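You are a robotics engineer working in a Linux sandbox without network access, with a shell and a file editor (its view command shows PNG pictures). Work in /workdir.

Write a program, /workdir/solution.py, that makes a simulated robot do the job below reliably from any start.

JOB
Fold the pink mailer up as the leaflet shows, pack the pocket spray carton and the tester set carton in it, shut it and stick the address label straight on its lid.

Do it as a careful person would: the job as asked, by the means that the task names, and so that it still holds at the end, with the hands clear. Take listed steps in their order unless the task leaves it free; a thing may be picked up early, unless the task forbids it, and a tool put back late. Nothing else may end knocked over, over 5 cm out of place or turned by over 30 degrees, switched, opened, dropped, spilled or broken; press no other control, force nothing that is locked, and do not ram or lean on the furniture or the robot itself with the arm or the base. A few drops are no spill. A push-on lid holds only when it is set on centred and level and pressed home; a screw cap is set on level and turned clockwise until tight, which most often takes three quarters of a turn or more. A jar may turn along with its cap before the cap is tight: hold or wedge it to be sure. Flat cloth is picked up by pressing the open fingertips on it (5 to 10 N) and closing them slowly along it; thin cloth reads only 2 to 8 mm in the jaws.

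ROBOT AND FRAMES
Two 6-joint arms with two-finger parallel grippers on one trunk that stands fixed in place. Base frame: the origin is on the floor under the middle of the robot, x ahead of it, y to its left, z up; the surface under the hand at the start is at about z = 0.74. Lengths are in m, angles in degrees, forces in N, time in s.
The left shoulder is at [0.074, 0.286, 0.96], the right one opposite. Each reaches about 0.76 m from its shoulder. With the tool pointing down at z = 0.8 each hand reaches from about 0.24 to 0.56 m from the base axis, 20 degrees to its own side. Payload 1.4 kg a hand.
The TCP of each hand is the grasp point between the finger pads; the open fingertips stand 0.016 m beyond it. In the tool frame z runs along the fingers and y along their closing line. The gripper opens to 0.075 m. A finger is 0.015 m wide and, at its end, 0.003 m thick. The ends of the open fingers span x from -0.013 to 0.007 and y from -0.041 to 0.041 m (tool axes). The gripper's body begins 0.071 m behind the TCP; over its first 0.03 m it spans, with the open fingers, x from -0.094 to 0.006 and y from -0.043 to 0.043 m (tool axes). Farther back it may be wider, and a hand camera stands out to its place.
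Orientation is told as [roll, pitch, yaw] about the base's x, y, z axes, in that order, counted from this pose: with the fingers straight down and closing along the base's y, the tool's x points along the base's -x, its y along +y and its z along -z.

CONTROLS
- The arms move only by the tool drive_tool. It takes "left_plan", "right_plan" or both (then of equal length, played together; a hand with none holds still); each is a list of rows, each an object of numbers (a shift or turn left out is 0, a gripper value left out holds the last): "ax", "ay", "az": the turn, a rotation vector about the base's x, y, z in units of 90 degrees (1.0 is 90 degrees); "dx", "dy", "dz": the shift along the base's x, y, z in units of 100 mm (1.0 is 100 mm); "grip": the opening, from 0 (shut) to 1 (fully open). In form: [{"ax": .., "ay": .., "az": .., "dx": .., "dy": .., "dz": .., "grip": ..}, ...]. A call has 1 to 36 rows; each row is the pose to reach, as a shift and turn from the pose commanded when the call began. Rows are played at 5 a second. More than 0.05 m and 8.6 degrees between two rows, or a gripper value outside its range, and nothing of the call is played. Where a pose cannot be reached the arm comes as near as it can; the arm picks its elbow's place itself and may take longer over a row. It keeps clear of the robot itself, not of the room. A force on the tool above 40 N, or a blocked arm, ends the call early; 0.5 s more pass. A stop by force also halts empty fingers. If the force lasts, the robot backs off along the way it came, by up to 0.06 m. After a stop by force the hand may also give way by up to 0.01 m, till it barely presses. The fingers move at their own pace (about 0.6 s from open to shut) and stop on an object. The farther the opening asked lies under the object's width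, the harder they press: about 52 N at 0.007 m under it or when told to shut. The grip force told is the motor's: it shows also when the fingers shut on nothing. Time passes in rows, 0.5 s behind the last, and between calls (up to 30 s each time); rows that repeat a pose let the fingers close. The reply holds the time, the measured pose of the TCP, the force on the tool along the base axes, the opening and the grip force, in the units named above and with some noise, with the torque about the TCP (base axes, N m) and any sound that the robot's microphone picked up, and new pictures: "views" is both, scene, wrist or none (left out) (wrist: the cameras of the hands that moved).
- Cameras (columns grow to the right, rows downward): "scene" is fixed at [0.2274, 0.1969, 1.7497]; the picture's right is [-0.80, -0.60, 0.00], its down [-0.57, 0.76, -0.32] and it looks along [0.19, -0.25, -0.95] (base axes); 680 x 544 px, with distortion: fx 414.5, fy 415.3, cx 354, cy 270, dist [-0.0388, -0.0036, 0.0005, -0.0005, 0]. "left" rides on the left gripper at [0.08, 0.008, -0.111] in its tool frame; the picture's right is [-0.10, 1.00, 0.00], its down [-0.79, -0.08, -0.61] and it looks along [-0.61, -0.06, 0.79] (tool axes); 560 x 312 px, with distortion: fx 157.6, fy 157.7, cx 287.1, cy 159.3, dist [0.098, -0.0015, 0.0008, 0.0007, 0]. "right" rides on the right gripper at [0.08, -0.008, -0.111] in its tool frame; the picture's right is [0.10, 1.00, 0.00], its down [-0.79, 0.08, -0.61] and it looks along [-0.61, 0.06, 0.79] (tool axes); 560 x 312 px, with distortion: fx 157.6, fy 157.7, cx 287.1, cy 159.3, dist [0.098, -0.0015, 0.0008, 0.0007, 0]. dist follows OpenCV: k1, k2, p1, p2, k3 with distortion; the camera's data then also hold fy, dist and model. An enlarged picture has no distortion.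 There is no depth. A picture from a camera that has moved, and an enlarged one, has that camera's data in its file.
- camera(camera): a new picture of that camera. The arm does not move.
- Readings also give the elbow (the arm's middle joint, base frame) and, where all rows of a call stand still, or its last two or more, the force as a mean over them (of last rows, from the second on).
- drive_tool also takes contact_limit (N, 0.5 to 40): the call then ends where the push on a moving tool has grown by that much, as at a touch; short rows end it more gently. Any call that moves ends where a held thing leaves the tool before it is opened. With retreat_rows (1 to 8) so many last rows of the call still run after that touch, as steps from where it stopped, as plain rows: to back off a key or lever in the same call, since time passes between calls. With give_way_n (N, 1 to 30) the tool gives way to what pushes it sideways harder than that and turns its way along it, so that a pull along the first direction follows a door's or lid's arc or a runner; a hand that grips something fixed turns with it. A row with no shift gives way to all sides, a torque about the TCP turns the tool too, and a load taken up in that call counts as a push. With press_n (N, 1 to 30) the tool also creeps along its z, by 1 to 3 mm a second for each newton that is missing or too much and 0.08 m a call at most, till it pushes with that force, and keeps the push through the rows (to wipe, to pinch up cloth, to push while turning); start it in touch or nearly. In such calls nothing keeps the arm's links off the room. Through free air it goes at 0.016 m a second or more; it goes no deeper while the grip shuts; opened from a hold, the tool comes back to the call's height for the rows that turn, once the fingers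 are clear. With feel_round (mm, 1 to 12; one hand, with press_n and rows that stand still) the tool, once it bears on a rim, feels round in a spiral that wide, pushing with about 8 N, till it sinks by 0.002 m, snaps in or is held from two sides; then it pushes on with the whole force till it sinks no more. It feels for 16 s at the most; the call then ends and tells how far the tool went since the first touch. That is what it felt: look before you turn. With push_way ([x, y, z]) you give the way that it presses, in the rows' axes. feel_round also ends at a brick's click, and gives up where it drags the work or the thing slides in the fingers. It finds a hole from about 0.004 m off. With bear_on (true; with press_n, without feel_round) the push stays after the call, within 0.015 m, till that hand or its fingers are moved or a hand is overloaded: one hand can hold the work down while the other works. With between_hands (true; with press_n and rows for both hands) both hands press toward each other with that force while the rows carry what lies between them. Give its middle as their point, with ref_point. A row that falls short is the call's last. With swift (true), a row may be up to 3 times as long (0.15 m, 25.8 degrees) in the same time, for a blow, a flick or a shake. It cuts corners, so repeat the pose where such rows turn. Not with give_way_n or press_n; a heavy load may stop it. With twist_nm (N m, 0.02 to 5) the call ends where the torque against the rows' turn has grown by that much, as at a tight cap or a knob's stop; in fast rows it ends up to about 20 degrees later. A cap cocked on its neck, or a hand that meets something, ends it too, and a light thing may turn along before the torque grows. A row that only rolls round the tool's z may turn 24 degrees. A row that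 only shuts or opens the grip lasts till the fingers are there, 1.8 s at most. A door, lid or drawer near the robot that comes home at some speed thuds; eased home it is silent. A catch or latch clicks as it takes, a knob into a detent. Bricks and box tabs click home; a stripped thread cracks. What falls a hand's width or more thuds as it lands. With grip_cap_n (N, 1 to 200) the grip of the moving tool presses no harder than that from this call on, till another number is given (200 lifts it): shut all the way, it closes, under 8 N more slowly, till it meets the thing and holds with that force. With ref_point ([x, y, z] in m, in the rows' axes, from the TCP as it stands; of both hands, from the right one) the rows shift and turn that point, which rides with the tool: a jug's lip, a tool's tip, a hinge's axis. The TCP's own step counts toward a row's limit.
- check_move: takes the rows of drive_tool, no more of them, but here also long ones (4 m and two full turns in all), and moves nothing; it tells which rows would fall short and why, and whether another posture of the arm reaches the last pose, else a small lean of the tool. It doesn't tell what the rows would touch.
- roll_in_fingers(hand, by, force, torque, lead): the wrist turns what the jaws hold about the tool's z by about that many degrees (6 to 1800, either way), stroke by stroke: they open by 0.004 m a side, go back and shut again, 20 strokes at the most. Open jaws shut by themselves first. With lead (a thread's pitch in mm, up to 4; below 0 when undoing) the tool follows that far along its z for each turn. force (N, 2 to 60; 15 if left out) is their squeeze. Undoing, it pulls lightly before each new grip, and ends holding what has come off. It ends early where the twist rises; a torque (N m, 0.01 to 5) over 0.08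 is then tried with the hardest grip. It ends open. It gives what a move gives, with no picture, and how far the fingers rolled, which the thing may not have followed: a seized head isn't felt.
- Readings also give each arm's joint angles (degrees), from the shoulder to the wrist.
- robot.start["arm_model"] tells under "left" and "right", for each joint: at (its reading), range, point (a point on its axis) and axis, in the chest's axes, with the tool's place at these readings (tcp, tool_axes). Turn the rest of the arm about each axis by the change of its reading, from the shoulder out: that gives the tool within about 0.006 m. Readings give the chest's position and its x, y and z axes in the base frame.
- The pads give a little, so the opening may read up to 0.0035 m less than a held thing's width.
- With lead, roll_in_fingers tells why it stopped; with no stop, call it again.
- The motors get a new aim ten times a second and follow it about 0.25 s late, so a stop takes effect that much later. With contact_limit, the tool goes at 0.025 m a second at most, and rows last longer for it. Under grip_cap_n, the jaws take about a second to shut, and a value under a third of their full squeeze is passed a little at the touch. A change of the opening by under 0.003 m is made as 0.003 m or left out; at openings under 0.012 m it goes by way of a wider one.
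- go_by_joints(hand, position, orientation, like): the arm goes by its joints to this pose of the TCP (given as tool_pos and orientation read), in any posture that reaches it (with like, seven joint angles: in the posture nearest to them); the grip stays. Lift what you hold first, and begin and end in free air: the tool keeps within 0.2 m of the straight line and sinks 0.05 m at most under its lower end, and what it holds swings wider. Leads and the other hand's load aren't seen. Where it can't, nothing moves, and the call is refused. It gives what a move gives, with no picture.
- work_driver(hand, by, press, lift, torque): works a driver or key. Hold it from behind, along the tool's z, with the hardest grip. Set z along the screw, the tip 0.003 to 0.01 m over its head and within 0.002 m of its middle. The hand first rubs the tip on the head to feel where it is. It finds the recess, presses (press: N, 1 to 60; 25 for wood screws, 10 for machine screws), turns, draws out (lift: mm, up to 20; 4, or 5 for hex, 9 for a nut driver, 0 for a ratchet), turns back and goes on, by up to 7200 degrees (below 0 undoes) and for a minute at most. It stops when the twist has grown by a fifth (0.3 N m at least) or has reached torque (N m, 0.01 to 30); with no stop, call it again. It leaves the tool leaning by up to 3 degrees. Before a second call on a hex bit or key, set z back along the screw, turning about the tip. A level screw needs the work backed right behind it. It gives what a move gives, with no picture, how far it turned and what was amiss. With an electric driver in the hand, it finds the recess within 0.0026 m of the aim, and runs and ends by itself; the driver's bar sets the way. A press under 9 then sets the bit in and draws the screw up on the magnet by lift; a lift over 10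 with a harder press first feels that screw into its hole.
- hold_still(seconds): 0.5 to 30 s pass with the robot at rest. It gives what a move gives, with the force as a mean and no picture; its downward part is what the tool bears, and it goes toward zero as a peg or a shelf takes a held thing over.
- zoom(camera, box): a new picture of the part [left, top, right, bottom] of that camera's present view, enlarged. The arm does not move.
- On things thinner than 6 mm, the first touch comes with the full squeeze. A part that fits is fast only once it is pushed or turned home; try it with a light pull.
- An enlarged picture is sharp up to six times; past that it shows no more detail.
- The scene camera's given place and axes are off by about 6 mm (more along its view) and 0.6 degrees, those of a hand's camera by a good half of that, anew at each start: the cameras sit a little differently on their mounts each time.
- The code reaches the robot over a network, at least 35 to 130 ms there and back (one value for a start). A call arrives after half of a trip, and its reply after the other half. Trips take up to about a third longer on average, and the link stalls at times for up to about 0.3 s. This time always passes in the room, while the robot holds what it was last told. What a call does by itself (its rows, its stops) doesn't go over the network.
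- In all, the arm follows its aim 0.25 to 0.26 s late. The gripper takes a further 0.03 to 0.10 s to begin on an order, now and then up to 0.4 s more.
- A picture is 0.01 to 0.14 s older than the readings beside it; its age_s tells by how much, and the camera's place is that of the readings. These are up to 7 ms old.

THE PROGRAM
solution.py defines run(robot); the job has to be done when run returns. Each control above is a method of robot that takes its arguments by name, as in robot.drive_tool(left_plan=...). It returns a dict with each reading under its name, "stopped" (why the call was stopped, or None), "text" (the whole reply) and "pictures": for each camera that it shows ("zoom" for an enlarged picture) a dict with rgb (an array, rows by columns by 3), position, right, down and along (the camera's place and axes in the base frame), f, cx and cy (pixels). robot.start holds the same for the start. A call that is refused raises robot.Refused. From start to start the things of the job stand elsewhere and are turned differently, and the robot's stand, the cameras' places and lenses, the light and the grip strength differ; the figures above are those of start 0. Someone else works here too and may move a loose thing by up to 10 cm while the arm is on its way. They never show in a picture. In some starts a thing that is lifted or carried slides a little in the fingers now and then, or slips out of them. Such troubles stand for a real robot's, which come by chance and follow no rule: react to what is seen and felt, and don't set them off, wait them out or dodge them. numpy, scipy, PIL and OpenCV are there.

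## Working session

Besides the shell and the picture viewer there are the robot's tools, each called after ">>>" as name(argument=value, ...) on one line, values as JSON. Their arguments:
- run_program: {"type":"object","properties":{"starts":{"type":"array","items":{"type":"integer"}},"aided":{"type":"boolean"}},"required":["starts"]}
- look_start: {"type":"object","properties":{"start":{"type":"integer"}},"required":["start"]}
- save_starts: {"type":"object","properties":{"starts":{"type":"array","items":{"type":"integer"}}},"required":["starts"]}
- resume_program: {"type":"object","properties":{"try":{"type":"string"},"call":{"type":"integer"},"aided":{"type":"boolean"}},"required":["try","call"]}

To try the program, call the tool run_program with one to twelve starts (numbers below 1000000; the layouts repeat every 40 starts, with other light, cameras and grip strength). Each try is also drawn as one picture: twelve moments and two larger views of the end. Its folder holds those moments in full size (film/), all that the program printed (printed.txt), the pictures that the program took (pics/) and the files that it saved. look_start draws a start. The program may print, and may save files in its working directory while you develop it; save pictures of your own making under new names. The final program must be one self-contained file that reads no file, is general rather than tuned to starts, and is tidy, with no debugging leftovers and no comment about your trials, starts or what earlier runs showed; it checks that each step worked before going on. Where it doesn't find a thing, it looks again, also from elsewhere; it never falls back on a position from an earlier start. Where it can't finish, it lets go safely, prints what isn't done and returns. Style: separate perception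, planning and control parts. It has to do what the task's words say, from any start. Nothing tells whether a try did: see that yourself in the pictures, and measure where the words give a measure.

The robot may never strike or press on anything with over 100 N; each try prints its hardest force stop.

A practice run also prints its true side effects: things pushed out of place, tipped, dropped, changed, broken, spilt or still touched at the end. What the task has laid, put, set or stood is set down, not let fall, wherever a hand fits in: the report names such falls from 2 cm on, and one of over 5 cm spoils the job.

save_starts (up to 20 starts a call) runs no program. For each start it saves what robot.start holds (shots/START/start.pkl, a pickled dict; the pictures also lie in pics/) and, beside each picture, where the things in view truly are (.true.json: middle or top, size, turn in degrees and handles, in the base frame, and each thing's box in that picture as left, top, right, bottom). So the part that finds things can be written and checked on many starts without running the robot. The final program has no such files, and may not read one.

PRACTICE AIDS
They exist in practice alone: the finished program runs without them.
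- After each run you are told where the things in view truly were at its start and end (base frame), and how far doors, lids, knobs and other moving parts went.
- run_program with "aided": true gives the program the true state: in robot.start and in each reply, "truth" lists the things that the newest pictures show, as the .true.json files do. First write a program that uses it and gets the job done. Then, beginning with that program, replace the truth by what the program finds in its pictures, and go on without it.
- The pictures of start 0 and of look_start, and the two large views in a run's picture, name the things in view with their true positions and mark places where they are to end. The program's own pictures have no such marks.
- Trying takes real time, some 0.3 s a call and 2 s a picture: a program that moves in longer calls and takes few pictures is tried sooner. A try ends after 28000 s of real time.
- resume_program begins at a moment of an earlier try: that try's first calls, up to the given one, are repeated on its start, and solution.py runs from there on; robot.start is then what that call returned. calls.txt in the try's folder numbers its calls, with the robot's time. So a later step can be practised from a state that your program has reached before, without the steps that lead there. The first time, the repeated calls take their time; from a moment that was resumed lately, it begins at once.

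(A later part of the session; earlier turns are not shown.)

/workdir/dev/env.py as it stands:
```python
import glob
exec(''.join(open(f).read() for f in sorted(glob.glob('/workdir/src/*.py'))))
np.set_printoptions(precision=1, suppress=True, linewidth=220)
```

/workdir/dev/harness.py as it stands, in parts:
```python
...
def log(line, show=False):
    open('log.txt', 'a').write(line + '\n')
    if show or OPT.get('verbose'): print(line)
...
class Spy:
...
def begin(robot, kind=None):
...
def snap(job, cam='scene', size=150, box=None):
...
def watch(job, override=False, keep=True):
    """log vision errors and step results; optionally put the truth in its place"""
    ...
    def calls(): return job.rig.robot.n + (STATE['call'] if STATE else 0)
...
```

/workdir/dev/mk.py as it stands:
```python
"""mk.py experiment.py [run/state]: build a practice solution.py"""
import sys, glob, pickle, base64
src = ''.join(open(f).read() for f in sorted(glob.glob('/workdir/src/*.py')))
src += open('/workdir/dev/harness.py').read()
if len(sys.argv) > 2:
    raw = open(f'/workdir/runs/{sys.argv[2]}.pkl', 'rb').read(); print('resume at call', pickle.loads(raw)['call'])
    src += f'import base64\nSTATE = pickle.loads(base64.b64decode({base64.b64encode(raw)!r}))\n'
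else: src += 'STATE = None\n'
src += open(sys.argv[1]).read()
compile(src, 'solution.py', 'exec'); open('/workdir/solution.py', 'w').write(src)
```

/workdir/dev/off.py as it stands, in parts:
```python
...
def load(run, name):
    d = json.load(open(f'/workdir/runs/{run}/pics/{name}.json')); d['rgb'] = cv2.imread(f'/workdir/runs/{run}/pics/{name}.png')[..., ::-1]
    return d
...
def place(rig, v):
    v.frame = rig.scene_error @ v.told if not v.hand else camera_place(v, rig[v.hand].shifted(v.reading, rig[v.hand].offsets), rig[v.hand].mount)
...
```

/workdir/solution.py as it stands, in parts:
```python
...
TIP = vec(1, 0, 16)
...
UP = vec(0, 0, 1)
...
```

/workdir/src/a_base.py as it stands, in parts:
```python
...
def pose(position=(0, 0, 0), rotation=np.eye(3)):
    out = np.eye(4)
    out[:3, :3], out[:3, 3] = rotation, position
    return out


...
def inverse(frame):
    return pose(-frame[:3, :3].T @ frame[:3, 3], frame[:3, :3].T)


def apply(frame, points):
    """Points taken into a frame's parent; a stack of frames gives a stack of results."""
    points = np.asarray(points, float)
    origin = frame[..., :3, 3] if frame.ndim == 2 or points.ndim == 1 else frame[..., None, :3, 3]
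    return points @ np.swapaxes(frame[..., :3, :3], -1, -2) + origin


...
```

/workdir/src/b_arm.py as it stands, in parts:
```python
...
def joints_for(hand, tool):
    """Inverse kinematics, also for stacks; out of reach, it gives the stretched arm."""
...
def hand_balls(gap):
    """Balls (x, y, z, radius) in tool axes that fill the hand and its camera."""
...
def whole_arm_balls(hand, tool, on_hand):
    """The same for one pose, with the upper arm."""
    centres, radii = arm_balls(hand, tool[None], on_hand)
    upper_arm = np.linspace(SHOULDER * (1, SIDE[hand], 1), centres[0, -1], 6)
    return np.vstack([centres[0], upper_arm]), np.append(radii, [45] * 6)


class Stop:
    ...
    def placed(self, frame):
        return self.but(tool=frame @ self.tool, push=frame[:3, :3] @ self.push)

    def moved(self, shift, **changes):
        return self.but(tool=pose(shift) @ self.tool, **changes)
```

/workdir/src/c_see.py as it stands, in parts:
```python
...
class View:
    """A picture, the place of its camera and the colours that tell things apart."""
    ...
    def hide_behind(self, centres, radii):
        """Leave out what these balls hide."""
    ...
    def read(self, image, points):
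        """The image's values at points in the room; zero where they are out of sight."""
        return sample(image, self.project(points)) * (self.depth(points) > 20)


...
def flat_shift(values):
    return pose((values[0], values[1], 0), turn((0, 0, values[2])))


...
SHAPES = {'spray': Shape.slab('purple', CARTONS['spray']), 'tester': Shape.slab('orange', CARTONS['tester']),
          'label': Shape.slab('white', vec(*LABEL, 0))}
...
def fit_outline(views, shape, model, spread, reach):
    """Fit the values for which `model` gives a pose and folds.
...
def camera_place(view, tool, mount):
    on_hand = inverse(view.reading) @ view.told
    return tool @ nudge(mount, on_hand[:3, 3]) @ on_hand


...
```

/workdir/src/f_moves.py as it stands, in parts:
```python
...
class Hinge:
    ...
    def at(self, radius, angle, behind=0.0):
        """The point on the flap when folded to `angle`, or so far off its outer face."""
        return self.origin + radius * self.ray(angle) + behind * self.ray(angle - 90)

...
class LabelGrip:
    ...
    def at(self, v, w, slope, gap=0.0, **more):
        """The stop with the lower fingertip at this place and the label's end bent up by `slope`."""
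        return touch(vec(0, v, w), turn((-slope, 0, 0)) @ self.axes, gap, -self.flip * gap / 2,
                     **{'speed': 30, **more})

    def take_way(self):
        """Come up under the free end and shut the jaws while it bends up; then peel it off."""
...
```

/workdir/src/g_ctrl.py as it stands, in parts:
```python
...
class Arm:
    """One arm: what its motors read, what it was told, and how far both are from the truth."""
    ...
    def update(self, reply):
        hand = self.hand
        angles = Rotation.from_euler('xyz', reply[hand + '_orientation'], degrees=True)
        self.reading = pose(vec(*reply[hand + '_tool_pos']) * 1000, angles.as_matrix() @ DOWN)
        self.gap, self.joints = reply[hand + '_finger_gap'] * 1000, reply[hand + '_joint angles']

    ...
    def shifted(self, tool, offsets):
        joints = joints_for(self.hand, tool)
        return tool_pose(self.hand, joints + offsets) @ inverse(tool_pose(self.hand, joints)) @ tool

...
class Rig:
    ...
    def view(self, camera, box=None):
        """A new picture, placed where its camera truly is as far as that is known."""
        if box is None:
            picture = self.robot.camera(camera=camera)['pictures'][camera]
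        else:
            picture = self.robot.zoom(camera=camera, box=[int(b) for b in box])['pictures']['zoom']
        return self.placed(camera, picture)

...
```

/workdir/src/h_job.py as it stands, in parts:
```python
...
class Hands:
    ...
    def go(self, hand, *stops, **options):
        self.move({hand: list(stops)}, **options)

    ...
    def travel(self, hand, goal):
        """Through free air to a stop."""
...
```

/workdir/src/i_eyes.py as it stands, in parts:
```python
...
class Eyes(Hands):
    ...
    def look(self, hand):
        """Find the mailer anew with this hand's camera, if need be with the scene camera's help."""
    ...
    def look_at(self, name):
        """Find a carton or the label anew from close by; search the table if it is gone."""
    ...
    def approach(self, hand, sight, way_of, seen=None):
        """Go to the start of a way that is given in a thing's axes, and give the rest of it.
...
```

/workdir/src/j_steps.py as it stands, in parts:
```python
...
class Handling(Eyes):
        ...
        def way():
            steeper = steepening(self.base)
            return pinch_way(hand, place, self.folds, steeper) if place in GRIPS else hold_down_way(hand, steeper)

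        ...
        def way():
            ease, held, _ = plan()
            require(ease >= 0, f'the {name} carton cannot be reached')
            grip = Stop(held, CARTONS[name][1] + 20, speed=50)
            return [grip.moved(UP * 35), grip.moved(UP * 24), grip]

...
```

View /tmp/m.png

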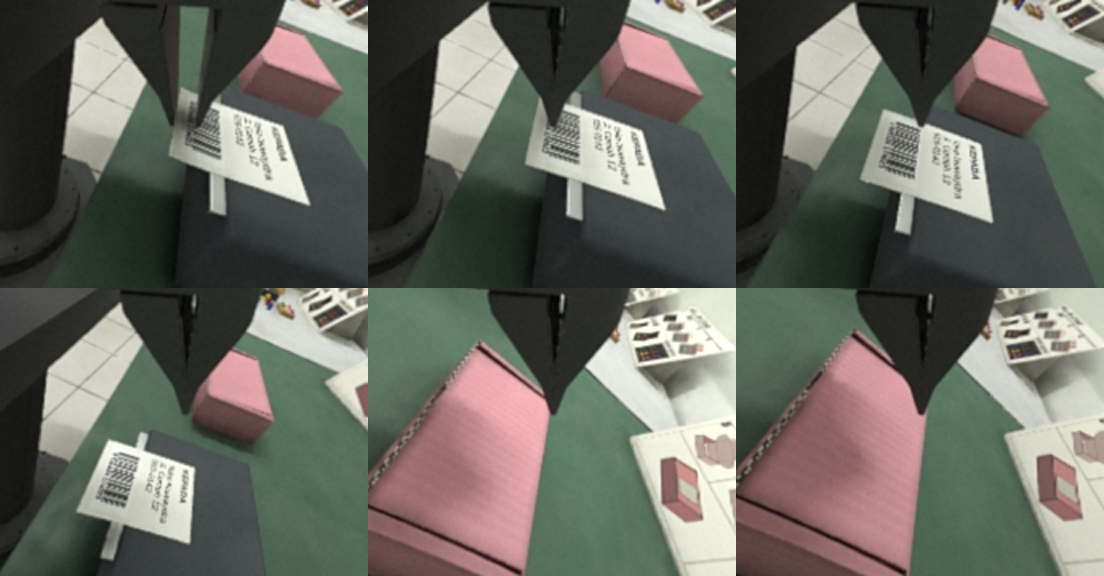

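```bash
cd /workdir && sed -n 1,330p src/c_see.py
```

```text
# ============================================================== perception: pictures

GREEN, PINK, GREY = vec(-0.24, -0.16), vec(0.30, 0.04), vec(0, 0)
TABLE_LIGHT = 4.3


def hues(rgb, gains=1.0):
    """Redness, blueness and lightness as logarithms, and red less green."""
    soft = cv2.GaussianBlur(np.asarray(rgb, np.float32), (0, 0), 0.7)
    red, green, blue = np.moveaxis((soft + 5) * np.float32(gains), 2, 0)
    return np.log(red / green), np.log(blue / green), np.log((red + green + blue) / 3), red - green


def white_balance(rgb):
    """Gains that bring the green table, the pink blank and grey things to their usual colours."""
    redness, blueness, light, _ = hues(rgb)
    casts = np.arange(-0.4, 0.41, 0.01)
    score = 0
    for hue in (GREEN, PINK, GREY):
        counts = np.histogram2d(redness.ravel(), blueness.ravel(), casts + hue[:, None])[0]
        score = score + np.log(cv2.GaussianBlur(counts, (0, 0), 2) + 3)
    red, blue = casts[list(np.unravel_index(score.argmax(), score.shape))] + GREEN
    table = np.hypot(redness - red, blueness - blue) < 0.07
    if not table.any():
        return np.ones(3)
    red, blue, bright = (np.median(image[table]) for image in (redness, blueness, light))
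    return np.exp(TABLE_LIGHT - bright + vec(GREEN[0] - red, 0, GREEN[1] - blue))


class View:
    """A picture, the place of its camera and the colours that tell things apart."""

    def __init__(self, picture, gains):
        self.rgb = np.asarray(picture['rgb'])
        axes = np.stack([picture['right'], picture['down'], picture['along']], 1)
        self.told = pose(vec(*picture['position']) * 1000, Rotation.from_matrix(axes).as_matrix())
        self.frame = self.told
        self.focal = vec(picture['f'], picture.get('fy', picture['f']))
        self.centre = vec(picture['cx'], picture['cy'])
        self.distortion = picture.get('dist')
        self.hand = self.reading = self.gap = None
        redness, blueness, self.light, self.flush = hues(self.rgb, gains)
        violet = blueness > 0.1 + 0.6 * redness
        plain = (redness > -0.13) & (redness < 0.15)
        paper = cv2.morphologyEx(np.uint8(plain & (self.light > 4.75)), cv2.MORPH_CLOSE, np.ones((7, 7))) > 0
        self.colours = {
            'green': (redness < -0.13) & (blueness < -0.03) & (self.light > 3.3),
            'pink': (redness > 0.17) & (blueness > -0.22) & ~violet & (self.light > 3.3),
            'purple': (redness > 0.1) & violet & (self.light > 3.8),
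            'orange': (redness > 0.25) & (blueness < -0.35) & (self.light > 3.8),
            'white': plain & paper,
            'dim': ~paper & (self.light < 4.6),
            'dark': plain & ~paper & (self.light < 4.6)}
        self.clear = np.ones(self.light.shape, np.uint8)

    def project(self, points, frame=None):
        local = apply(inverse(self.frame if frame is None else frame), points)
        x, y = np.moveaxis(local[..., :2] / np.maximum(local[..., 2:], 5), -1, 0)
        if self.distortion is not None:
            k1, k2, p1, p2 = self.distortion[:4]
            r2 = np.minimum(x * x + y * y, 6)
            scale = 1 + k1 * r2 + k2 * r2 * r2
            x, y = (x * scale + 2 * p1 * x * y + p2 * (r2 + 2 * x * x),
                    y * scale + p1 * (r2 + 2 * y * y) + 2 * p2 * x * y)
        return np.stack([x, y], -1) * self.focal + self.centre

    def depth(self, points):
        return (points - self.frame[:3, 3]) @ self.frame[:3, 2]

    def box_round(self, points, border=6):
        pixels = self.project(points)
        size = vec(*self.light.shape[::-1])
        return [*np.clip(pixels.min(0) - border, 0, size - 20),
                *np.clip(pixels.max(0) + border, 20, size)]

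    def cover(self, polygons):
        """The pixels that polygons in the room cover."""
        mask = np.zeros(self.light.shape, np.uint8)
        for polygon in polygons:
            if self.depth(polygon).max() > 20:
                cv2.fillPoly(mask, [np.round(self.project(polygon) * 8).astype(np.int32)], 1, shift=3)
        return mask

    def hide_behind(self, centres, radii):
        """Leave out what these balls hide."""
        ahead = self.depth(centres) > radii
        rays = centres[ahead] - self.frame[:3, 3]
        first = np.cross(rays, self.frame[:3, 0])
        axes = np.stack([first, np.cross(rays, first)], 1)
        axes *= radii[ahead, None, None] / np.linalg.norm(axes, axis=2, keepdims=True)
        self.clear &= 1 - self.cover(centres[ahead, None] + arc((0, 0), 1.1, 0, 324, 10) @ axes)

    def background(self, colour):
        """Where there is surely no thing of this colour."""
        others = {'white': ('pink', 'dim'), 'pink': ('white',)}.get(colour, ('pink',))
        return np.any([self.colours[other] for other in ('green', *others)], 0)

    def votes(self, colour):
        return (np.float32(self.colours[colour]) - self.background(colour)) * self.clear

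    def read(self, image, points):
        """The image's values at points in the room; zero where they are out of sight."""
        return sample(image, self.project(points)) * (self.depth(points) > 20)


def sample(image, pixels):
    pixels = np.asarray(pixels, np.float32)
    if not pixels.size:
        return pixels[..., 0]
    grid = pixels.reshape(-1, 1, 2) if pixels.ndim < 3 else pixels
    return cv2.remap(np.float32(image), grid, None, cv2.INTER_LINEAR).reshape(pixels.shape[:-1])


def level_grid(low, high, cell, height):
    """Points on a level plane, x down the rows and y along the columns."""
    return np.stack(np.meshgrid(np.arange(low[0], high[0], cell), np.arange(low[1], high[1], cell),
                                [height], indexing='ij'), -1)[:, :, 0]


def nudge(values, centre=vec(0, 0, 0)):
    """A small rigid motion: three shifts, then three turns about a centre."""
    return pose(values[:3]) @ about(centre, values[3:6])


def flat_shift(values):
    return pose((values[0], values[1], 0), turn((0, 0, values[2])))


def solve(misfit, start, spread, scale=np.inf, rounds=3):
    """Robust least squares with a Gaussian prior. Gives the values and their information."""
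    values = np.array(start, float)
    weights = np.asarray(spread, float) ** -2
    for _ in range(rounds):
        errors = misfit(values)
        slopes = np.stack([(misfit(values + step) - errors) / 0.02
                           for step in np.eye(len(values)) * 0.02], 1)
        trusted = slopes.T / (1 + (errors / scale) ** 2)
        information = trusted @ slopes + np.diag(weights)
        values -= np.linalg.solve(information, trusted @ errors + weights * values)
    return values, information


# ============================================================== perception: things

CELL = 4.0
WORK_AREA = vec(130, -620), vec(780, 520)


class Face:
    """A flat polygon with points along its edges and all over it."""

    def __init__(self, outline):
        self.outline = outline = np.array(outline, float)
        self.edge, self.ways = along_edges(outline, 4)
        self.middle = outline.mean(0)
        axes = np.linalg.svd(outline - self.middle)[2]
        self.axes, self.normal = axes[:2], axes[2]
        self.hull = ConvexHull((outline - self.middle) @ self.axes.T).equations
        size = abs(outline - self.middle).max() * 1.5
        grid = self.middle + level_grid((-size, -size), (size, size), CELL, 0).reshape(-1, 3) @ axes
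        self.spots = grid[self.holds(grid)]

    def holds(self, points):
        flat = (points - self.middle) @ self.axes.T
        return (flat @ self.hull[:, :2].T + self.hull[:, 2] < 0).all(1)

    def hides(self, eye, points):
        here, there = (eye - self.middle) @ self.normal, (points - self.middle) @ self.normal
        crossing = eye + (points - eye) * (here / (here - there + 1e-9))[:, None]
        return (there * np.sign(here) < -CARD) & self.holds(crossing)


class Shape:
    """What a thing looks like: faces of one colour, which folds may move."""

    def __init__(self, colour, outlines, thickness=0.0, frames=None):
        self.colour, self.thickness = colour, thickness
        self.faces = {name: Face(outline) for name, outline in outlines.items()}
        self.frames = frames or (lambda base, folds: dict.fromkeys(outlines, base))

    @classmethod
    def slab(cls, colour, size):
        top = np.array([(-1, -1, 1), (1, -1, 1), (1, 1, 1), (-1, 1, 1)]) * size * (0.5, 0.5, 1)
        outlines = {'top': top}
        for k in range(4 if size[2] else 0):
            outlines[k] = [top[k - 1], top[k], top[k] * (1, 1, 0), top[k - 1] * (1, 1, 0)]
        return cls(colour, outlines)

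    def points(self, part, base, folds):
        return np.vstack([apply(frame, getattr(self.faces[name], part))
                          for name, frame in self.frames(base, folds).items()])

    def silhouette(self, view, frames):
        return view.cover(apply(frames[name], face.edge) for name, face in self.faces.items())


MAILER = Shape('pink', {name: panel.outline for name, panel in PANELS.items()}, CARD, panel_frames)
SHAPES = {'spray': Shape.slab('purple', CARTONS['spray']), 'tester': Shape.slab('orange', CARTONS['tester']),
          'label': Shape.slab('white', vec(*LABEL, 0))}


def around(base, reach):
    return base[:2, 3] - reach, base[:2, 3] + reach


def search(views, shape, yaws, area=WORK_AREA, height=TABLE, folds={}):
    """Rough pose of a level thing by the votes of its colour, and how well it matches (up to 1)."""
    spots = shape.points('spots', np.eye(4), folds)
    weights = np.ones(len(spots))
    if np.ptp(spots[:, 2]) < 20:
        near = level_grid(spots.min(0) - 30, spots.max(0) + 30, CELL, spots[:, 2].max()).reshape(-1, 3)
        halo = near[abs(cKDTree(spots[:, :2]).query(near[:, :2])[0] - 16) < 8]
        spots, weights = np.vstack([spots, halo]), np.append(weights, [-0.5] * len(halo))
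    levels = np.round(spots[:, 2] / 9) * 9
    half = int(np.linalg.norm(spots[:, :2], axis=1).max() / CELL) + 2
    charts = {}
    for level in np.unique(levels):
        grid = level_grid(area[0] - half * CELL, area[1] + half * CELL, CELL, height + level)
        votes = np.float32([view.read(view.votes(shape.colour), grid) for view in views])
        charts[level] = votes.sum(0) / np.maximum(abs(votes).sum(0), 1)
    best = (None, -np.inf)
    for yaw in yaws:
        cells = np.round((spots @ turn((0, 0, yaw)).T)[:, :2] / CELL).astype(int) + half
        scores = 0
        for level, chart in charts.items():
            template = np.zeros((2 * half + 1,) * 2, np.float32)
            np.add.at(template, tuple(cells[levels == level].T), weights[levels == level])
            scores = scores + cv2.matchTemplate(chart, template, cv2.TM_CCORR) / abs(weights).sum()
        if scores.max() > best[1]:
            place = area[0] + CELL * np.array(np.unravel_index(scores.argmax(), scores.shape))
            best = (pose((*place, height), turn((0, 0, yaw))), scores.max())
    return best


def agreement(views, shape, base, folds={}):
    """How far the colours that are seen bear out a pose, from -1 to 1; near 0 if few are seen."""
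    spots = shape.points('spots', base, folds)
    votes = np.array([view.read(view.votes(shape.colour), spots) for view in views])
    return votes.sum() / max(abs(votes).sum(), len(spots) / 6)


def explained(views, shape, base, folds):
    """The pixels of the thing's colour that a pose accounts for, less those of others that it covers."""
    return sum((view.votes(shape.colour) * shape.silhouette(view, shape.frames(base, folds))).sum() for view in views)


def edge_normals(view, points, ways):
    pixels = view.project(points)
    normals = (view.project(points + ways) - pixels)[:, ::-1] * (1, -1)
    return pixels, normals / (np.linalg.norm(normals, axis=1, keepdims=True) + 1e-9)


def strongest_step(steps, allowed, offsets):
    """Place and size of the best step along each search line, near ones preferred."""
    score = steps * allowed * (1 - 0.3 * abs(offsets) / offsets[-1])
    line = np.arange(len(steps))
    best = np.clip(score.argmax(1), 1, len(offsets) - 2)
    before, at, after = (steps[line, best + k] for k in (-1, 0, 1))
    fine = np.clip(0.5 * (before - after) / np.minimum(before - 2 * at + after, -1e-6), -1, 1)
    return offsets[best] + fine * (offsets[1] - offsets[0]), score[line, best]


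def match_outline(view, shape, frames, reach):
    """Where the outline really lies, within `reach` mm: for each face its points, pixels, normals."""
    mask, matches = shape.silhouette(view, frames), {}
    contrast = np.exp(view.light) if shape.colour == 'white' else view.flush
    own, other = view.colours[shape.colour], view.background(shape.colour) * view.clear
    for name, face in shape.faces.items():
        points = apply(frames[name], face.edge)
        pixels, normals = edge_normals(view, points, face.ways @ frames[name][:3, :3].T)
        outward = sample(mask, pixels - 2.5 * normals) - sample(mask, pixels + 2.5 * normals)
        used = (abs(outward) > 0.9) & (view.read(view.clear, points) > 0.99)
        if not used.any():
            continue
        points, pixels, normals = points[used], pixels[used], (normals * np.sign(outward)[:, None])[used]
        span = int(np.clip(reach * view.focal[0] / np.median(view.depth(points)), 3, 60))
        offsets = np.arange(-span - 3, span + 3.1, 0.5)
        lines = pixels[:, None] + normals[:, None] * offsets[:, None]
        values = sample(contrast, lines)
        allowed = (sample(own, lines)[:, :-12] > 0.5) & (sample(other, lines)[:, 12:] > 0.5)
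        shift, size = strongest_step(values[:, 4:-8] - values[:, 8:-4], allowed, offsets[6:-6])
        outer = np.sign(dot(view.project(points + frames[name][:3, :3] @ face.normal) - pixels, normals))
        local = face.edge[used] + outer[:, None] * face.normal * shape.thickness / 2
        found = size > 6
        if found.any():
            matches[name] = (local[found], (pixels + normals * shift[:, None])[found], normals[found])
    return matches


def fit_outline(views, shape, model, spread, reach):
    """Fit the values for which `model` gives a pose and folds.

    Gives the values, their information and the number of outline points that agree."""
    values, information, agreed = np.zeros(len(spread)), None, 0
    for part in (1, 0.75, 0.5, 0.3, 0.15, 0.1):
        frames = shape.frames(*model(values))
        matches = [(view, name, *match) for view in views
                   for name, match in match_outline(view, shape, frames, reach * part).items()]
        if sum(len(match[2]) for match in matches) < 12:
            return values, information, 0

        def misfit(trial):
            frames = shape.frames(*model(trial))
            return np.concatenate([dot(view.project(apply(frames[name], local)) - pixels, normals)
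                                   for view, name, local, pixels, normals in matches])

        scale = max(0.7, np.median(abs(misfit(values))) * 1.5, 3 * part)
        values, information = solve(misfit, values, spread, scale, rounds=2)
        agreed = int((abs(misfit(values)) < 1.5).sum())
    return values, information, agreed


def refine(views, shape, base, folds={}, loose={}, reach=14):
    """A closer pose of a thing, its folds with the `loose` ones fitted, and the points that agree."""
    def model(values):
        return base @ flat_shift(values), {**folds, **{
            name: folds.get(name, 0) + change for name, change in zip(loose, values[3:])}}

    values, _, agreed = fit_outline(views, shape, model, [reach / 4, reach / 4, reach / 8, *loose.values()], reach)
    return *model(values), agreed


def refine_with_height(view, shape, place):
    """The pose of a thing as a hand's camera just above it has it, with the hand's own errors."""
    def model(values):
        return place @ pose(UP * values[3]) @ flat_shift(values), {}

    values, _, agreed = fit_outline([view], shape, model, (4, 4, 2, 4), 14)
```

```bash
cd /workdir && sed -n 330,523p src/c_see.py
```

```text
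    values, _, agreed = fit_outline([view], shape, model, (4, 4, 2, 4), 14)
    return model(values)[0] if agreed > 60 else place


def locate(views, shape, base, folds={}, loose={}):
    """Pose and folds of a thing last known at `base`, also if it was moved; None if it isn't seen."""
    found = refine(views, shape, base, folds, loose)
    if agreement(views, shape, *found[:2]) < 0.93:
        rough = search(views, shape, yaw_of(base) + np.arange(-36, 37, 6), around(base, 124),
                       base[2, 3], folds)[0]
        other = refine(views, shape, rough, folds, loose)
        if explained(views, shape, *other[:2]) > 1.03 * explained(views, shape, *found[:2]):
            found = other
    return found[:2] if agreement(views, shape, *found[:2]) > 0.7 and found[2] >= 20 else None


def was_moved(views, shape, base, folds={}):
    """Whether pictures from close by, which may show little of a thing, speak against its pose."""
    spots = shape.points('spots', base, folds)
    votes = np.array([view.read(view.votes(shape.colour), spots) for view in views])
    found, _, agreed = refine(views, shape, base, folds)
    return (votes < 0).sum() > 0.12 * max(abs(votes).sum(), 60) or (agreed > 25 and apart(found, base, 50) > 10)


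def fold_evidence(view, base, folds):
    """How well a picture bears out the mailer's shape: the area of the right colour, and its edges."""
    frames = panel_frames(base, folds)
    pixel = view.depth(base[:3, 3]) / view.focal[0]
    area = explained([view], MAILER, base, folds) * pixel ** 2
    points = np.vstack([apply(frames[name], face.edge) for name, face in MAILER.faces.items()])
    ways = np.vstack([face.ways @ frames[name][:3, :3].T for name, face in MAILER.faces.items()])
    seen = view.read(view.clear, points) > 0.99
    for name, face in MAILER.faces.items():
        back = inverse(frames[name])
        seen &= ~face.hides(apply(back, view.frame[:3, 3]), apply(back, points))
    pixels, normals = edge_normals(view, points[seen], ways[seen])
    once = np.unique(np.round(pixels * pixel / CELL), axis=0, return_index=True)[1]
    pixels, normals = pixels[once], normals[once]
    across = sample(view.light, pixels[:, None] + normals[:, None] * np.arange(-3.0, 4)[:, None])
    steps = abs(across[:, 2:] - across[:, :-2]).max(1)
    return area / 40 + (np.minimum(steps / 0.12, 1) - 0.4).sum()


def fit_fold(views, base, folds, loose, creases, angles):
    """Pose and folds of the mailer when some creases, all alike, may stand at any of these angles."""
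    def evidence(fit):
        return sum(fold_evidence(view, *fit) for view in views)

    fits = []
    for place, others in filter(None, [(base, folds), locate(views, MAILER, base, folds, loose)]):
        best = max(((place, {**others, **dict.fromkeys(creases, angle)}) for angle in angles), key=evidence)
        fits += [best, refine(views, MAILER, *best, loose)[:2]]
    return max(fits, key=evidence)


class Table:
    """The table's near and left edges, and the distance to what stands at its back."""

    LOW, HIGH, BACK = vec(60, -560), vec(900, 620), 470

    def __init__(self, views, covered):
        grid = level_grid(self.LOW, self.HIGH, CELL, TABLE)
        green = np.any([view.read(view.colours['green'], grid) > 0.9 for view in views], 0)
        free = cv2.morphologyEx(np.uint8(green), cv2.MORPH_OPEN, np.ones((3, 3)))
        self.near = grid[np.argmax(free.sum(1) > 30), 0, 0]
        self.left = grid[0, ::-1][np.argmax(free.sum(0)[::-1] > 30), 1]
        for block in covered:
            free |= block.distance(grid) < 14
        blocked = (free == 0) & (grid[..., 0] > self.BACK) & (grid[..., 1] < self.left - 10)
        blocked = cv2.morphologyEx(np.uint8(blocked), cv2.MORPH_OPEN, np.ones((21, 21)))
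        self.room = CELL * (cv2.distanceTransform(1 - blocked, cv2.DIST_L2, 5)
                            - cv2.distanceTransform(blocked, cv2.DIST_L2, 5))

    def distance(self, points):
        cells = np.clip((points[..., :2] - self.LOW) / CELL, 0, vec(*self.room.shape) - 1).astype(int)
        return self.room[cells[..., 0], cells[..., 1]] + np.maximum(points[..., 2] - TABLE, 0) / 5

    def inset(self, points):
        return np.minimum(points[..., 0] - self.near, self.left - points[..., 1])


# ============================================================== perception: the robot's own errors


def camera_place(view, tool, mount):
    on_hand = inverse(view.reading) @ view.told
    return tool @ nudge(mount, on_hand[:3, 3]) @ on_hand


def camera_from_blank(view, base):
    """Where the camera is if the flat blank lies at `base`, with its information; or None."""
    centre = base[:3, 3]
    values, information, agreed = fit_outline(
        [view], MAILER, lambda values: (inverse(nudge(values, centre)) @ base, {}),
        vec(12, 12, 12, 4, 4, 4), 30)
    return (nudge(values, centre) @ view.frame, information) if agreed >= 70 else None


def fingertip_pixels(view):
    """The outermost pixel of each open finger in a hand camera's enlarged picture."""
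    on_hand = inverse(view.reading) @ view.told
    found = []
    for s in (1, -1):
        corner = vec(3.5, s * (view.gap / 2 + 1.5), 14.5)
        guess, root = view.project([corner, corner + (0, s * 1.5, -15)], on_hand)
        dark = cv2.morphologyEx(np.uint8(view.colours['dark']), cv2.MORPH_OPEN, np.ones((3, 3)))
        labels = cv2.connectedComponents(dark)[1]
        rows, columns = np.nonzero(labels)
        near = np.hypot(columns - guess[0], rows - guess[1]) < 70
        if near.sum() < 200:
            continue
        finger = np.bincount(labels[rows[near], columns[near]]).argmax()
        pixels = np.stack([columns, rows], 1)[near & (labels[rows, columns] == finger)]
        way = unit(guess - root)
        ahead = pixels @ way
        end = pixels[ahead > ahead.max() - 4].mean(0)
        end = end + way * (ahead.max() - end @ way)
        beyond = end + np.array(arc((0, 0), 14, -70, 70, 7)) @ [way, way[::-1] * (1, -1)]
        if sample(view.colours['pink'], beyond).min() > 0.5 and np.linalg.norm(end - guess) < 45:
            found.append((corner, end))
    return found


class Survey:
    """Finds the errors of the joints and cameras from pictures of the flat blank."""

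    SCENE, BLANK = vec(7, 7, 10, 0.7, 0.7, 0.7), vec(80, 80, 8)
    ARM = vec(1.2, 1.5, 1.5, 2, 2, 2, 3, 3, 3, 0.4, 0.4, 0.4)
    PLAY = vec(1.3, 1.6, 1.0, 0.22, 0.22, 0.25)

    def __init__(self, rig):
        self.rig = rig
        self.values = np.zeros(30)
        self.placings, self.sightings, self.fingertips = [], [], []

    @property
    def blank(self):
        return self.placings[-1] @ flat_shift(self.values[-3:])

    def blank_lies_at(self, base):
        self.placings.append(base)
        self.values = np.append(self.values, (0, 0, 0))

    def forget_placing(self):
        self.sightings = [entry for entry in self.sightings if entry[1] < len(self.placings) - 1]

    def add_picture(self, view, rough=False):
        """Use a picture of the blank, `rough` if its camera's place is in doubt; False if it won't do."""
        base = self.blank
        if rough:
            base = search([view], MAILER, yaw_of(base) + np.arange(-12, 13, 4), around(base, 110))[0]
        fit = camera_from_blank(view, base)
        if fit is None:
            return False
        frame, information = fit
        covariance = np.linalg.inv(information)
        if view.hand:
            lever = np.eye(6)
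            lever[:3, 3:] = np.cross(np.eye(3), view.reading[:3, 3] - base[:3, 3]) * np.pi / 180
            covariance += lever @ np.diag(self.PLAY ** 2) @ lever.T
        whiten = np.linalg.cholesky(np.linalg.inv(covariance)).T
        self.sightings.append((view, len(self.placings) - 1, inverse(base) @ frame, whiten))
        return True

    def add_fingertips(self, view):
        self.fingertips += [(view, corner, pixel) for corner, pixel in fingertip_pixels(view)]

    @staticmethod
    def of_arm(values, hand):
        first = 6 + 12 * HANDS.index(hand)
        return values[first:first + 6], values[first + 6:first + 12]

    def misfit(self, values):
        errors = []
        for view, placing, seen, whiten in self.sightings:
            base = self.placings[placing] @ flat_shift(values[30 + 3 * placing:])
            if view.hand:
                offsets, mount = self.of_arm(values, view.hand)
                frame = camera_place(view, self.rig[view.hand].shifted(view.reading, offsets), mount)
            else:
                frame = nudge(values, view.told[:3, 3]) @ view.told
            off, centre = base @ seen @ inverse(frame), base[:3, 3]
            errors.append(whiten @ np.append(apply(off, centre) - centre, turn_of(off[:3, :3])))
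        for view, corner, pixel in self.fingertips:
            on_hand = camera_place(view, np.eye(4), self.of_arm(values, view.hand)[1])
            errors.append((view.project(corner, on_hand) - pixel) / 2)
        return np.concatenate(errors)

    def settle(self):
        spread = np.concatenate([self.SCENE, self.ARM, self.ARM] + [self.BLANK] * len(self.placings))
        self.values = solve(self.misfit, self.values, spread, scale=4, rounds=2)[0]
        for hand in HANDS:
            self.rig[hand].recalibrate(*self.of_arm(self.values, hand))
        self.rig.scene_error = nudge(self.values, self.rig.scene_place)
```

```bash
cd /workdir && cat > /tmp/t.py <<'E'
exec(open('/workdir/dev/off.py').read())
np.set_printoptions(precision=1, suppress=True, linewidth=200)
for d in sorted(glob.glob('/workdir/runs/1[2-4]*/s21.pkl')):
    run = d.split('/')[3]; log = open(f'/workdir/runs/{run}/log.txt').read()
    on = re.findall(r'on\(([-\d,]+)\)', log)
    if not on or not os.path.exists(f'/workdir/runs/{run}/pics/000_right.json') or not os.path.exists(f'/workdir/runs/{run}/s3.pkl'): continue
    S = pickle.load(open(d, 'rb')); A = S['arms']['right']; place = S['job']['places']['label']
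    v0 = View(load(run, '000_right'), 1.0); txt = open(f'/workdir/runs/{run}/calls.txt').read()
    st0 = pickle.load(open(f'/workdir/shots/{int(run.split("start")[1]) % 40}/start.pkl', 'rb')) if os.path.exists(f'/workdir/shots/{int(run.split("start")[1]) % 40}/start.pkl') else None
    arm = Arm('right'); arm.update(st0); onh = inverse(arm.reading) @ v0.told
    out = []
    for f in sorted(glob.glob(f'/workdir/runs/{run}/pics/*_right.png'))[-14:]:
        v = View(load(run, os.path.basename(f)[:-4]), S['gains']['right']); v.reading = v.told @ inverse(onh)
        tool = arm.shifted(v.reading, A['offsets']); v.frame = camera_place(v, tool, A['mount'])
        if np.linalg.norm(apply(tool, TIP)[:2] - place[:2, 3]) > 110: continue
        v.hide_behind(*whole_arm_balls('right', tool, hand_balls(40)))
        def model(values): return place @ pose(UP * values[3]) @ flat_shift(values), {}
        val, info, n = fit_outline([v], SHAPES['label'], model, (4, 4, 2, 4), 14)
        out.append(f'h{apply(tool, TIP)[2] - 815:.0f}:{val} n{n}')
    print(run, on[-1], S['grip'], place[:2, 3].round(), *out[-2:])
E
python /tmp/t.py
```

```text
122_start0 20,-4,-0 (60, 0, -1) [ 470. -383.] h35:[-1.9  1.8  0.4  2.7] n57 h115:[ 0.6 -1.1 -0.   2.9] n67
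122_start13 22,0,-0 (60, -30, 1) [ 462. -287.] h114:[ 0.5  0.6  0.  -1.6] n67 h38:[-3.7 -0.9  0.1 -4.6] n45
122_start2 19,2,-0 (60, 0, -1) [ 386. -300.] h112:[-0.1  0.3 -0.  -0.8] n65 h37:[-3.1  2.1 -0.  -0.1] n59
122_start4 19,-1,-0 (75, -45, 1) [ 228. -316.] h31:[-6.7  4.1  0.2  2.2] n53 h114:[ 0.3  0.3 -0.  -2.5] n67
138_start1 17,6,1 (60, -15, 1) [ 480. -414.] h117:[ 0.  -0.1  0.   0.1] n66 h37:[-2.9 -2.   0.1 -1.4] n49
138_start14 19,1,-0 (60, 0, -1) [ 462. -270.] h114:[-0.  -0.9 -0.1  2.3] n65 h35:[ 2.2 -0.1  0.3  0.3] n57
138_start16 19,1,0 (60, 0, -1) [ 461. -325.] h114:[-0.1  0.1 -0.  -0.5] n66 h35:[-3.   2.3 -0.  -1.7] n62
141_start19 21,7,-0 (60, 0, -1) [ 367. -260.] h110:[ 0.1 -1.4 -0.1  3.9] n66 h36:[-1.  -0.9 -0.1  5.1] n57
141_start5 20,2,-0 (60, 0, -1) [ 355. -237.] h111:[ 0.  -0.8  0.1  2.2] n66 h35:[ 1.7 -1.3  0.4  1.2] n56
142_start17 15,-3,-0 (60, 0, -1) [ 404. -319.] h114:[-0.4  0.6  0.  -1.7] n68 h36:[ 0.6  3.6  0.3 -0.6] n64
142_start3 19,6,-0 (60, 0, -1) [ 424. -405.] h112:[-0.   0.2 -0.1 -0.4] n67 h35:[-2.3  2.2 -0.   0.8] n59
142_start7 20,4,0 (60, 0, -1) [ 432. -365.] h113:[-0.1 -0.  -0.1 -0. ] n68 h34:[ 0.1  0.7  0.2 -1.4] n58
142_start8 20,5,-0 (60, -30, 1) [ 389. -377.] h113:[-0.2 -0.6  0.   1.3] n67 h35:[-2.7 -0.   0.1  1.8] n47
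142_start9 18,1,-0 (60, -30, 1) [ 268. -265.] h111:[ 0.1  0.8  0.3 -1.6] n67 h36:[-8.9  0.  -0.1 -1.4] n47
144_start11 17,-7,0 (60, 0, -1) [ 312. -289.] h111:[ 0.1  0.8 -0.1 -2.4] n67 h38:[-0.8  7.4 -0.3 -1.5] n64
144_start12 19,2,0 (60, 0, -1) [ 528. -341.] h112:[-0.1  0.   0.   0. ] n66 h36:[ 0.5  2.   0.2 -0.9] n60
144_start15 17,-3,-0 (60, 0, -1) [ 312. -314.] h112:[-0.2  0.6  0.1 -1.4] n65 h37:[ 0.6  4.1  0.1 -1.6] n67
144_start18 25,9,0 (70, -15, -1) [ 282. -254.] h114:[ 0.  -2.6 -0.1  6.1] n68 h33:[-2.4 -2.8  0.2  8.9] n63
144_start57 22,-1,-0 (60, 0, -1) [ 407. -320.] h121:[-0.8  2.2  0.  -0.9] n65 h52:[-1.6  1.6 -0.1 -0.1] n58
```

```bash
cd /workdir && cat > dev/x2.py <<'E'
def run(robot):
    job = begin(robot); watch(job); OPT['stop'] = True
    g = job.label_grip; a = job.rig['right']
    job.look_at('label'); place = job.places['label']; way = g.take_way()
    def see(tag):
        v = job.rig.view('right')
        val, info, n = fit_outline([v], SHAPES['label'], lambda x: (place @ pose(UP * x[3]) @ flat_shift(x), {}), (4, 4, 2, 4), 14)
        print(tag, val, n, 'tip', apply(inverse(place), a.tip), 'F', a.load, 'j', joints_for('right', a.tool))
    see('look')
    job.travel('right', way[0].placed(place)); see('start')
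    for s in (g.at(10, 20, g.slope).moved((-42, 0, 0)), g.at(10, -3, g.slope, push=UP * -3, speed=14, rest=0.6).moved((-42, 0, 0)), g.at(10, 20, g.slope).moved((-42, 0, 0))):
        job.go('right', s.placed(place)); see('touch')
    job.go('right', way[0].placed(place)); see('start')
    job.go('right', way[1].placed(place)); see('clear'); snap(job, 'right', box=(150, 60, 430, 220))
    job.go('right', way[2].placed(place)); see('under'); snap(job, 'right', box=(150, 60, 430, 220))
    job.go('right', *[s.placed(place) for s in way[3:6]]); snap(job, 'right', box=(150, 60, 430, 220)); print(place[:3, :3].T @ a.lag)
    job.go('right', *[s.placed(place) for s in way[6:]]); snap(job, 'right'); job.base = place; snap(job, size=70)
E
python dev/mk.py dev/x2.py 144_start18/s20
```

```text
resume at call 554
```

>>> resume_program(try="144_start18", call=554)

```text
start 18: the program crashed; ended at 1167 s after 21 calls; force stops 1, the hardest at 40 N; side effects: order label is still touched; picture: runs/152_start18/film.png
truly, at the start (base frame, m): pink mailer middle [0.431, 0.048, 0.741], turned -116.0 degrees; pocket spray carton middle [0.38, 0.272, 0.749], turned -138.0 degrees; pink mailer inside top [0.434, 0.047, 0.742], turned -116.0 degrees; tester set carton middle [0.62, 0.22, 0.748], turned 113.0 degrees; address label middle [0.298, -0.241, 0.815], turned -87.0 degrees; pink mailer right inner wall middle [0.351, -0.113, 0.741], turned to -0.0 degrees (shut 90.0, open 0.0); pink mailer right wall top middle [0.365, -0.085, 0.741], turned to -0.0 degrees (shut 90.0, open 0.0); pink mailer right outer wall middle [0.379, -0.056, 0.741], turned to -0.0 degrees (shut 90.0, open 0.0); label feeder middle [0.341, -0.239, 0.777], turned -87.0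 degrees; pink mailer right front ear middle [0.313, -0.012, 0.741], turned to -0.0 degrees (shut 90.0, open 0.0); pink mailer left front ear middle [0.407, 0.179, 0.741], turned to -0.0 degrees (shut 90.0, open 0.0); pink mailer right back ear middle [0.454, -0.082, 0.741], turned to 0.0 degrees (shut 90.0, open 0.0); pink mailer front wall middle [0.359, 0.084, 0.741], turned to 0.0 degrees (shut 90.0, open 0.0); pink mailer left outer wall middle [0.482, 0.153, 0.741], turned to -0.0 degrees (shut 90.0, open 0.0); pink mailer left wall top middle [0.497, 0.182, 0.741], turned to -0.0 degrees (shut 90.0, open 0.0); pink mailer left inner wall middle [0.511, 0.21, 0.741], turned to -0.0 degrees (shut 90.0, open 0.0)
truly, at the end (base frame, m): pink mailer middle [0.398, 0.017, 0.741], turned -88.0 degrees; address label middle [0.298, -0.241, 0.815], turned -87.0 degrees; label feeder middle [0.341, -0.239, 0.777], turned -87.0 degrees; pink mailer right wall top middle [0.401, -0.068, 0.8], turned to 92.4 degrees (shut 90.0, open 0.0); pink mailer right outer wall middle [0.401, -0.071, 0.771], turned to 89.5 degrees (shut 90.0, open 0.0); pink mailer right inner wall middle [0.401, -0.065, 0.771], turned to 86.9 degrees (shut 90.0, open 0.0); pink mailer front wall middle [0.346, 0.015, 0.77], turned to 89.3 degrees (shut 90.0, open 0.0); pink mailer lid middle [0.398, 0.017, 0.798], turned to 91.5 degrees (shut 90.0, open 0.0); pink mailer back wall middle [0.448, 0.018, 0.771], turned to 91.0 degrees (shut 90.0, open 0.0); pink mailer left lid wing middle [0.396, 0.09, 0.776], turned to 101.0 degrees (shut 90.0, open 0.0); pink mailer left inner wall middle [0.395, 0.098, 0.772], turned to 95.7 degrees (shut 90.0, open 0.0); pink mailer left wall top middle [0.395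, 0.101, 0.8], turned to 83.5 degrees (shut 90.0, open 0.0); pink mailer left outer wall middle [0.395, 0.104, 0.771], turned to 89.6 degrees (shut 90.0, open 0.0)
truly, parts that move: pink mailer right inner wall turns from 90 (shut) to 0 (open) degrees: -0 at the start, -0 to 86.9 on the way, 86.9 at the end; pink mailer right wall top turns from 90 (shut) to 0 (open) degrees: -0 at the start, -0 to 92.4 on the way, 92.4 at the end; pink mailer right outer wall turns from 90 (shut) to 0 (open) degrees: -0 at the start, -0 to 89.5 on the way, 89.5 at the end; pink mailer right front ear turns from 90 (shut) to 0 (open) degrees: -0 at the start, -0 to -0 on the way, -0 at the end; pink mailer left front ear turns from 90 (shut) to 0 (open) degrees: -0 at the start, -0 to -0 on the way, -0 at the end; pink mailer right back ear turns from 90 (shut) to 0 (open) degrees: 0 at the start, 0 to 0 on the way, 0 at the end; pink mailer front wall turns from 90 (shut) to 0 (open) degrees: 0 at the start, 0 to 89.3 on the way, 89.3 at the end; pink mailer left outer wall turns from 90 (shut) to 0 (open) degrees: -0 at the start, -0 to 89.6 on the way, 89.6 at the end
look [ 0.1 -2.7 -0.3  6.4] 67 tip [  2.1 -21.6 114.5] F [ 0.2  0.4 -0.5] j [ 11.2 -14.2 124.   60.5  88.5  11.5]
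start [-2.5 -3.  -0.2  8.4] 62 tip [ -1.1 -32.9  33.9] F [ 0.9 -0.2 -1.3] j [ 19.2 -36.3 158.6  34.1  97.8 -72.8]
touch [-4.2 -1.9 -0.3  6.4] 70 tip [-41.    9.4  20.3] F [ 0.4  0.4 -0.8] j [ 26.5 -16.9 152.6  20.2  95.2 -66.1]
touch [-4.2 -1.4 -0.5  5.9] 68 tip [-40.7   5.9   5.9] F [ 11.1   3.5 -22. ] j [ 26.8 -14.5 154.7  16.3  95.1 -65.4]
touch [-4.1 -1.7 -0.4  6.5] 70 tip [-41.7   9.3  19.7] F [ 0.4  0.2 -0.2] j [ 26.6 -16.9 152.8  19.8  95.2 -65.8]
start [-1.8 -2.7 -0.3  8.6] 63 tip [ -1.6 -32.4  33. ] F [-0.2 -0.3 -0.5] j [ 18.4 -36.2 158.8  33.8  98.8 -73.6]
clear [-2.9 -2.8  0.2  4.4] 43 tip [ -0.3 -35.4  -0.4] F [ 10.5   2.6 -17.7] j [ 18.4 -31.4 165.3  22.6  98.7 -73.4]
Traceback (most recent call last):
  File "solution.py", line 2828, in run
    job.go('right', way[2].placed(place)); see('under'); snap(job, 'right', box=(150, 60, 430, 220))
    ~~~~~~^^^^^^^^^^^^^^^^^^^^^^^^^^^^^^^
  File "solution.py", line 1913, in go
    self.move({hand: list(stops)}, **options)
    ~~~~~~~~~^^^^^^^^^^^^^^^^^^^^^^^^^^^^^^^^
  File "solution.py", line 1910, in move
    require(self.rig.move(ways, **options), 'a hand was stopped on its way')
    ~~~~~~~^^^^^^^^^^^^^^^^^^^^^^^^^^^^^^^^^^^^^^^^^^^^^^^^^^^^^^^^^^^^^^^^^
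  File "solution.py", line 30, in require
    raise Failure(complaint)
<run_path>.Failure: a hand was stopped on its way
```

```bash
cd /workdir && cat > dev/x2.py <<'E'
def run(robot):
    job = begin(robot); watch(job); OPT['stop'] = True
    g = job.label_grip; a = job.rig['right']
    job.look('right')
    way = job.approach('right', lambda: job.look_at('label'), g.take_way)
    ref = way[0].tool @ inverse(g.take_way()[1].tool)
    def show(tag):
        low = apply(inverse(ref), apply(a.tool, TIP + (0, -g.flip * a.gap / 2, 0)))
        print(tag, low, 'lag', ref[:3, :3].T @ a.lag, 'F', ref[:3, :3].T @ a.load, f'g{a.gap:.0f}'); snap(job, 'right', box=(235, 110, 345, 195))
    job.go('right', way[0]); job.go('right', way[1]); show(1)
    for k in (2, 3, 4):
        p, q = way[k - 1], way[k]
        job.go('right', p.moved((q.tool - p.tool)[:3, 3] / 2, gap=(p.gap + q.gap) / 2, speed=15, rest=0)); show(k - 0.5) if k > 2 else 0
        job.go('right', q); show(k)
E
python dev/mk.py dev/x2.py 144_start18/s20
```

```text
resume at call 554
```

>>> resume_program(try="144_start18", call=554)

```text
start 18: the program ran to its end; ended at 1178 s after 31 calls; force stops 0; side effects: order label is still touched; picture: runs/153_start18/film.png
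truly, at the start (base frame, m): pink mailer middle [0.431, 0.048, 0.741], turned -116.0 degrees; pocket spray carton middle [0.38, 0.272, 0.749], turned -138.0 degrees; pink mailer inside top [0.434, 0.047, 0.742], turned -116.0 degrees; tester set carton middle [0.62, 0.22, 0.748], turned 113.0 degrees; address label middle [0.298, -0.241, 0.815], turned -87.0 degrees; pink mailer right inner wall middle [0.351, -0.113, 0.741], turned to -0.0 degrees (shut 90.0, open 0.0); pink mailer right wall top middle [0.365, -0.085, 0.741], turned to -0.0 degrees (shut 90.0, open 0.0); pink mailer right outer wall middle [0.379, -0.056, 0.741], turned to -0.0 degrees (shut 90.0, open 0.0); label feeder middle [0.341, -0.239, 0.777], turned -87.0 degrees; pink mailer right front ear middle [0.313, -0.012, 0.741], turned to -0.0 degrees (shut 90.0, open 0.0); pink mailer left front ear middle [0.407, 0.179, 0.741], turned to -0.0 degrees (shut 90.0, open 0.0); pink mailer right back ear middle [0.454, -0.082, 0.741], turned to 0.0 degrees (shut 90.0, open 0.0); pink mailer front wall middle [0.359, 0.084, 0.741], turned to 0.0 degrees (shut 90.0, open 0.0); pink mailer left outer wall middle [0.482, 0.153, 0.741], turned to -0.0 degrees (shut 90.0, open 0.0); pink mailer left wall top middle [0.497, 0.182, 0.741], turned to -0.0 degrees (shut 90.0, open 0.0); pink mailer left inner wall middle [0.511, 0.21, 0.741], turned to -0.0 degrees (shut 90.0, open 0.0)
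truly, at the end (base frame, m): pink mailer middle [0.398, 0.017, 0.741], turned -88.0 degrees; address label middle [0.306, -0.24, 0.83], turned -87.0 degrees; label feeder middle [0.34, -0.239, 0.777], turned -88.0 degrees; pink mailer right front ear middle [0.372, -0.069, 0.769], turned to 89.4 degrees (shut 90.0, open 0.0); pink mailer right wall top middle [0.401, -0.068, 0.8], turned to 92.4 degrees (shut 90.0, open 0.0); pink mailer right outer wall middle [0.401, -0.071, 0.771], turned to 89.5 degrees (shut 90.0, open 0.0); pink mailer right inner wall middle [0.401, -0.065, 0.771], turned to 86.9 degrees (shut 90.0, open 0.0); pink mailer right lid wing middle [0.401, -0.056, 0.776], turned to 101.1 degrees (shut 90.0, open 0.0); pink mailer front wall middle [0.346, 0.015, 0.77], turned to 89.3 degrees (shut 90.0, open 0.0); pink mailer lid middle [0.398, 0.017, 0.798], turned to 91.5 degrees (shut 90.0, open 0.0); pink mailer back wall middle [0.448, 0.018, 0.771], turned to 91.0 degrees (shut 90.0, open 0.0); pink mailer left lid wing middle [0.396, 0.09, 0.776], turned to 101.0 degrees (shut 90.0, open 0.0); pink mailer left wall top middle [0.395, 0.101, 0.8], turned to 83.5 degrees (shut 90.0, open 0.0); pink mailer left inner wall middle [0.395, 0.098, 0.772], turned to 95.7 degrees (shut 90.0, open 0.0); pink mailer left outer wall middle [0.395, 0.104, 0.771], turned to 89.6 degrees (shut 90.0, open 0.0)
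truly, parts that move: pink mailer right inner wall turns from 90 (shut) to 0 (open) degrees: -0 at the start, -0 to 86.9 on the way, 86.9 at the end; pink mailer right wall top turns from 90 (shut) to 0 (open) degrees: -0 at the start, -0 to 92.4 on the way, 92.4 at the end; pink mailer right outer wall turns from 90 (shut) to 0 (open) degrees: -0 at the start, -0 to 89.5 on the way, 89.5 at the end; pink mailer right front ear turns from 90 (shut) to 0 (open) degrees: -0 at the start, -0 to 89.4 on the way, 89.4 at the end; pink mailer left front ear turns from 90 (shut) to 0 (open) degrees: -0 at the start, -0 to -0 on the way, -0 at the end; pink mailer right back ear turns from 90 (shut) to 0 (open) degrees: 0 at the start, 0 to 0 on the way, 0 at the end; pink mailer front wall turns from 90 (shut) to 0 (open) degrees: 0 at the start, 0 to 89.3 on the way, 89.3 at the end; pink mailer left outer wall turns from 90 (shut) to 0 (open) degrees: -0 at the start, -0 to 89.6 on the way, 89.6 at the end
1 [ -1.4 -37.7 -13.5] lag [1.3 0.2 1.3] F [ 0.6 -0.8  2.3] g36
2 [ -1.  -36.6  -6. ] lag [1. 5. 4.] F [1.  0.3 2.2] g21
2.5 [ -0.2 -35.4  -3.7] lag [0.2 7.2 5. ] F [0.7 0.5 2.2] g15
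3 [  0.1 -32.4   0.4] lag [-0.1  6.7  3.9] F [0.5 1.2 0.2] g11
3.5 [ -1.4 -22.1   7.5] lag [ 1.5 -0.9 -0.5] F [ 0.7  1.1 -1.1] g6
4 [ -1.  -15.2  11. ] lag [ 1.  -5.  -1.1] F [ 0.5 -1.4  2.1] g0
```

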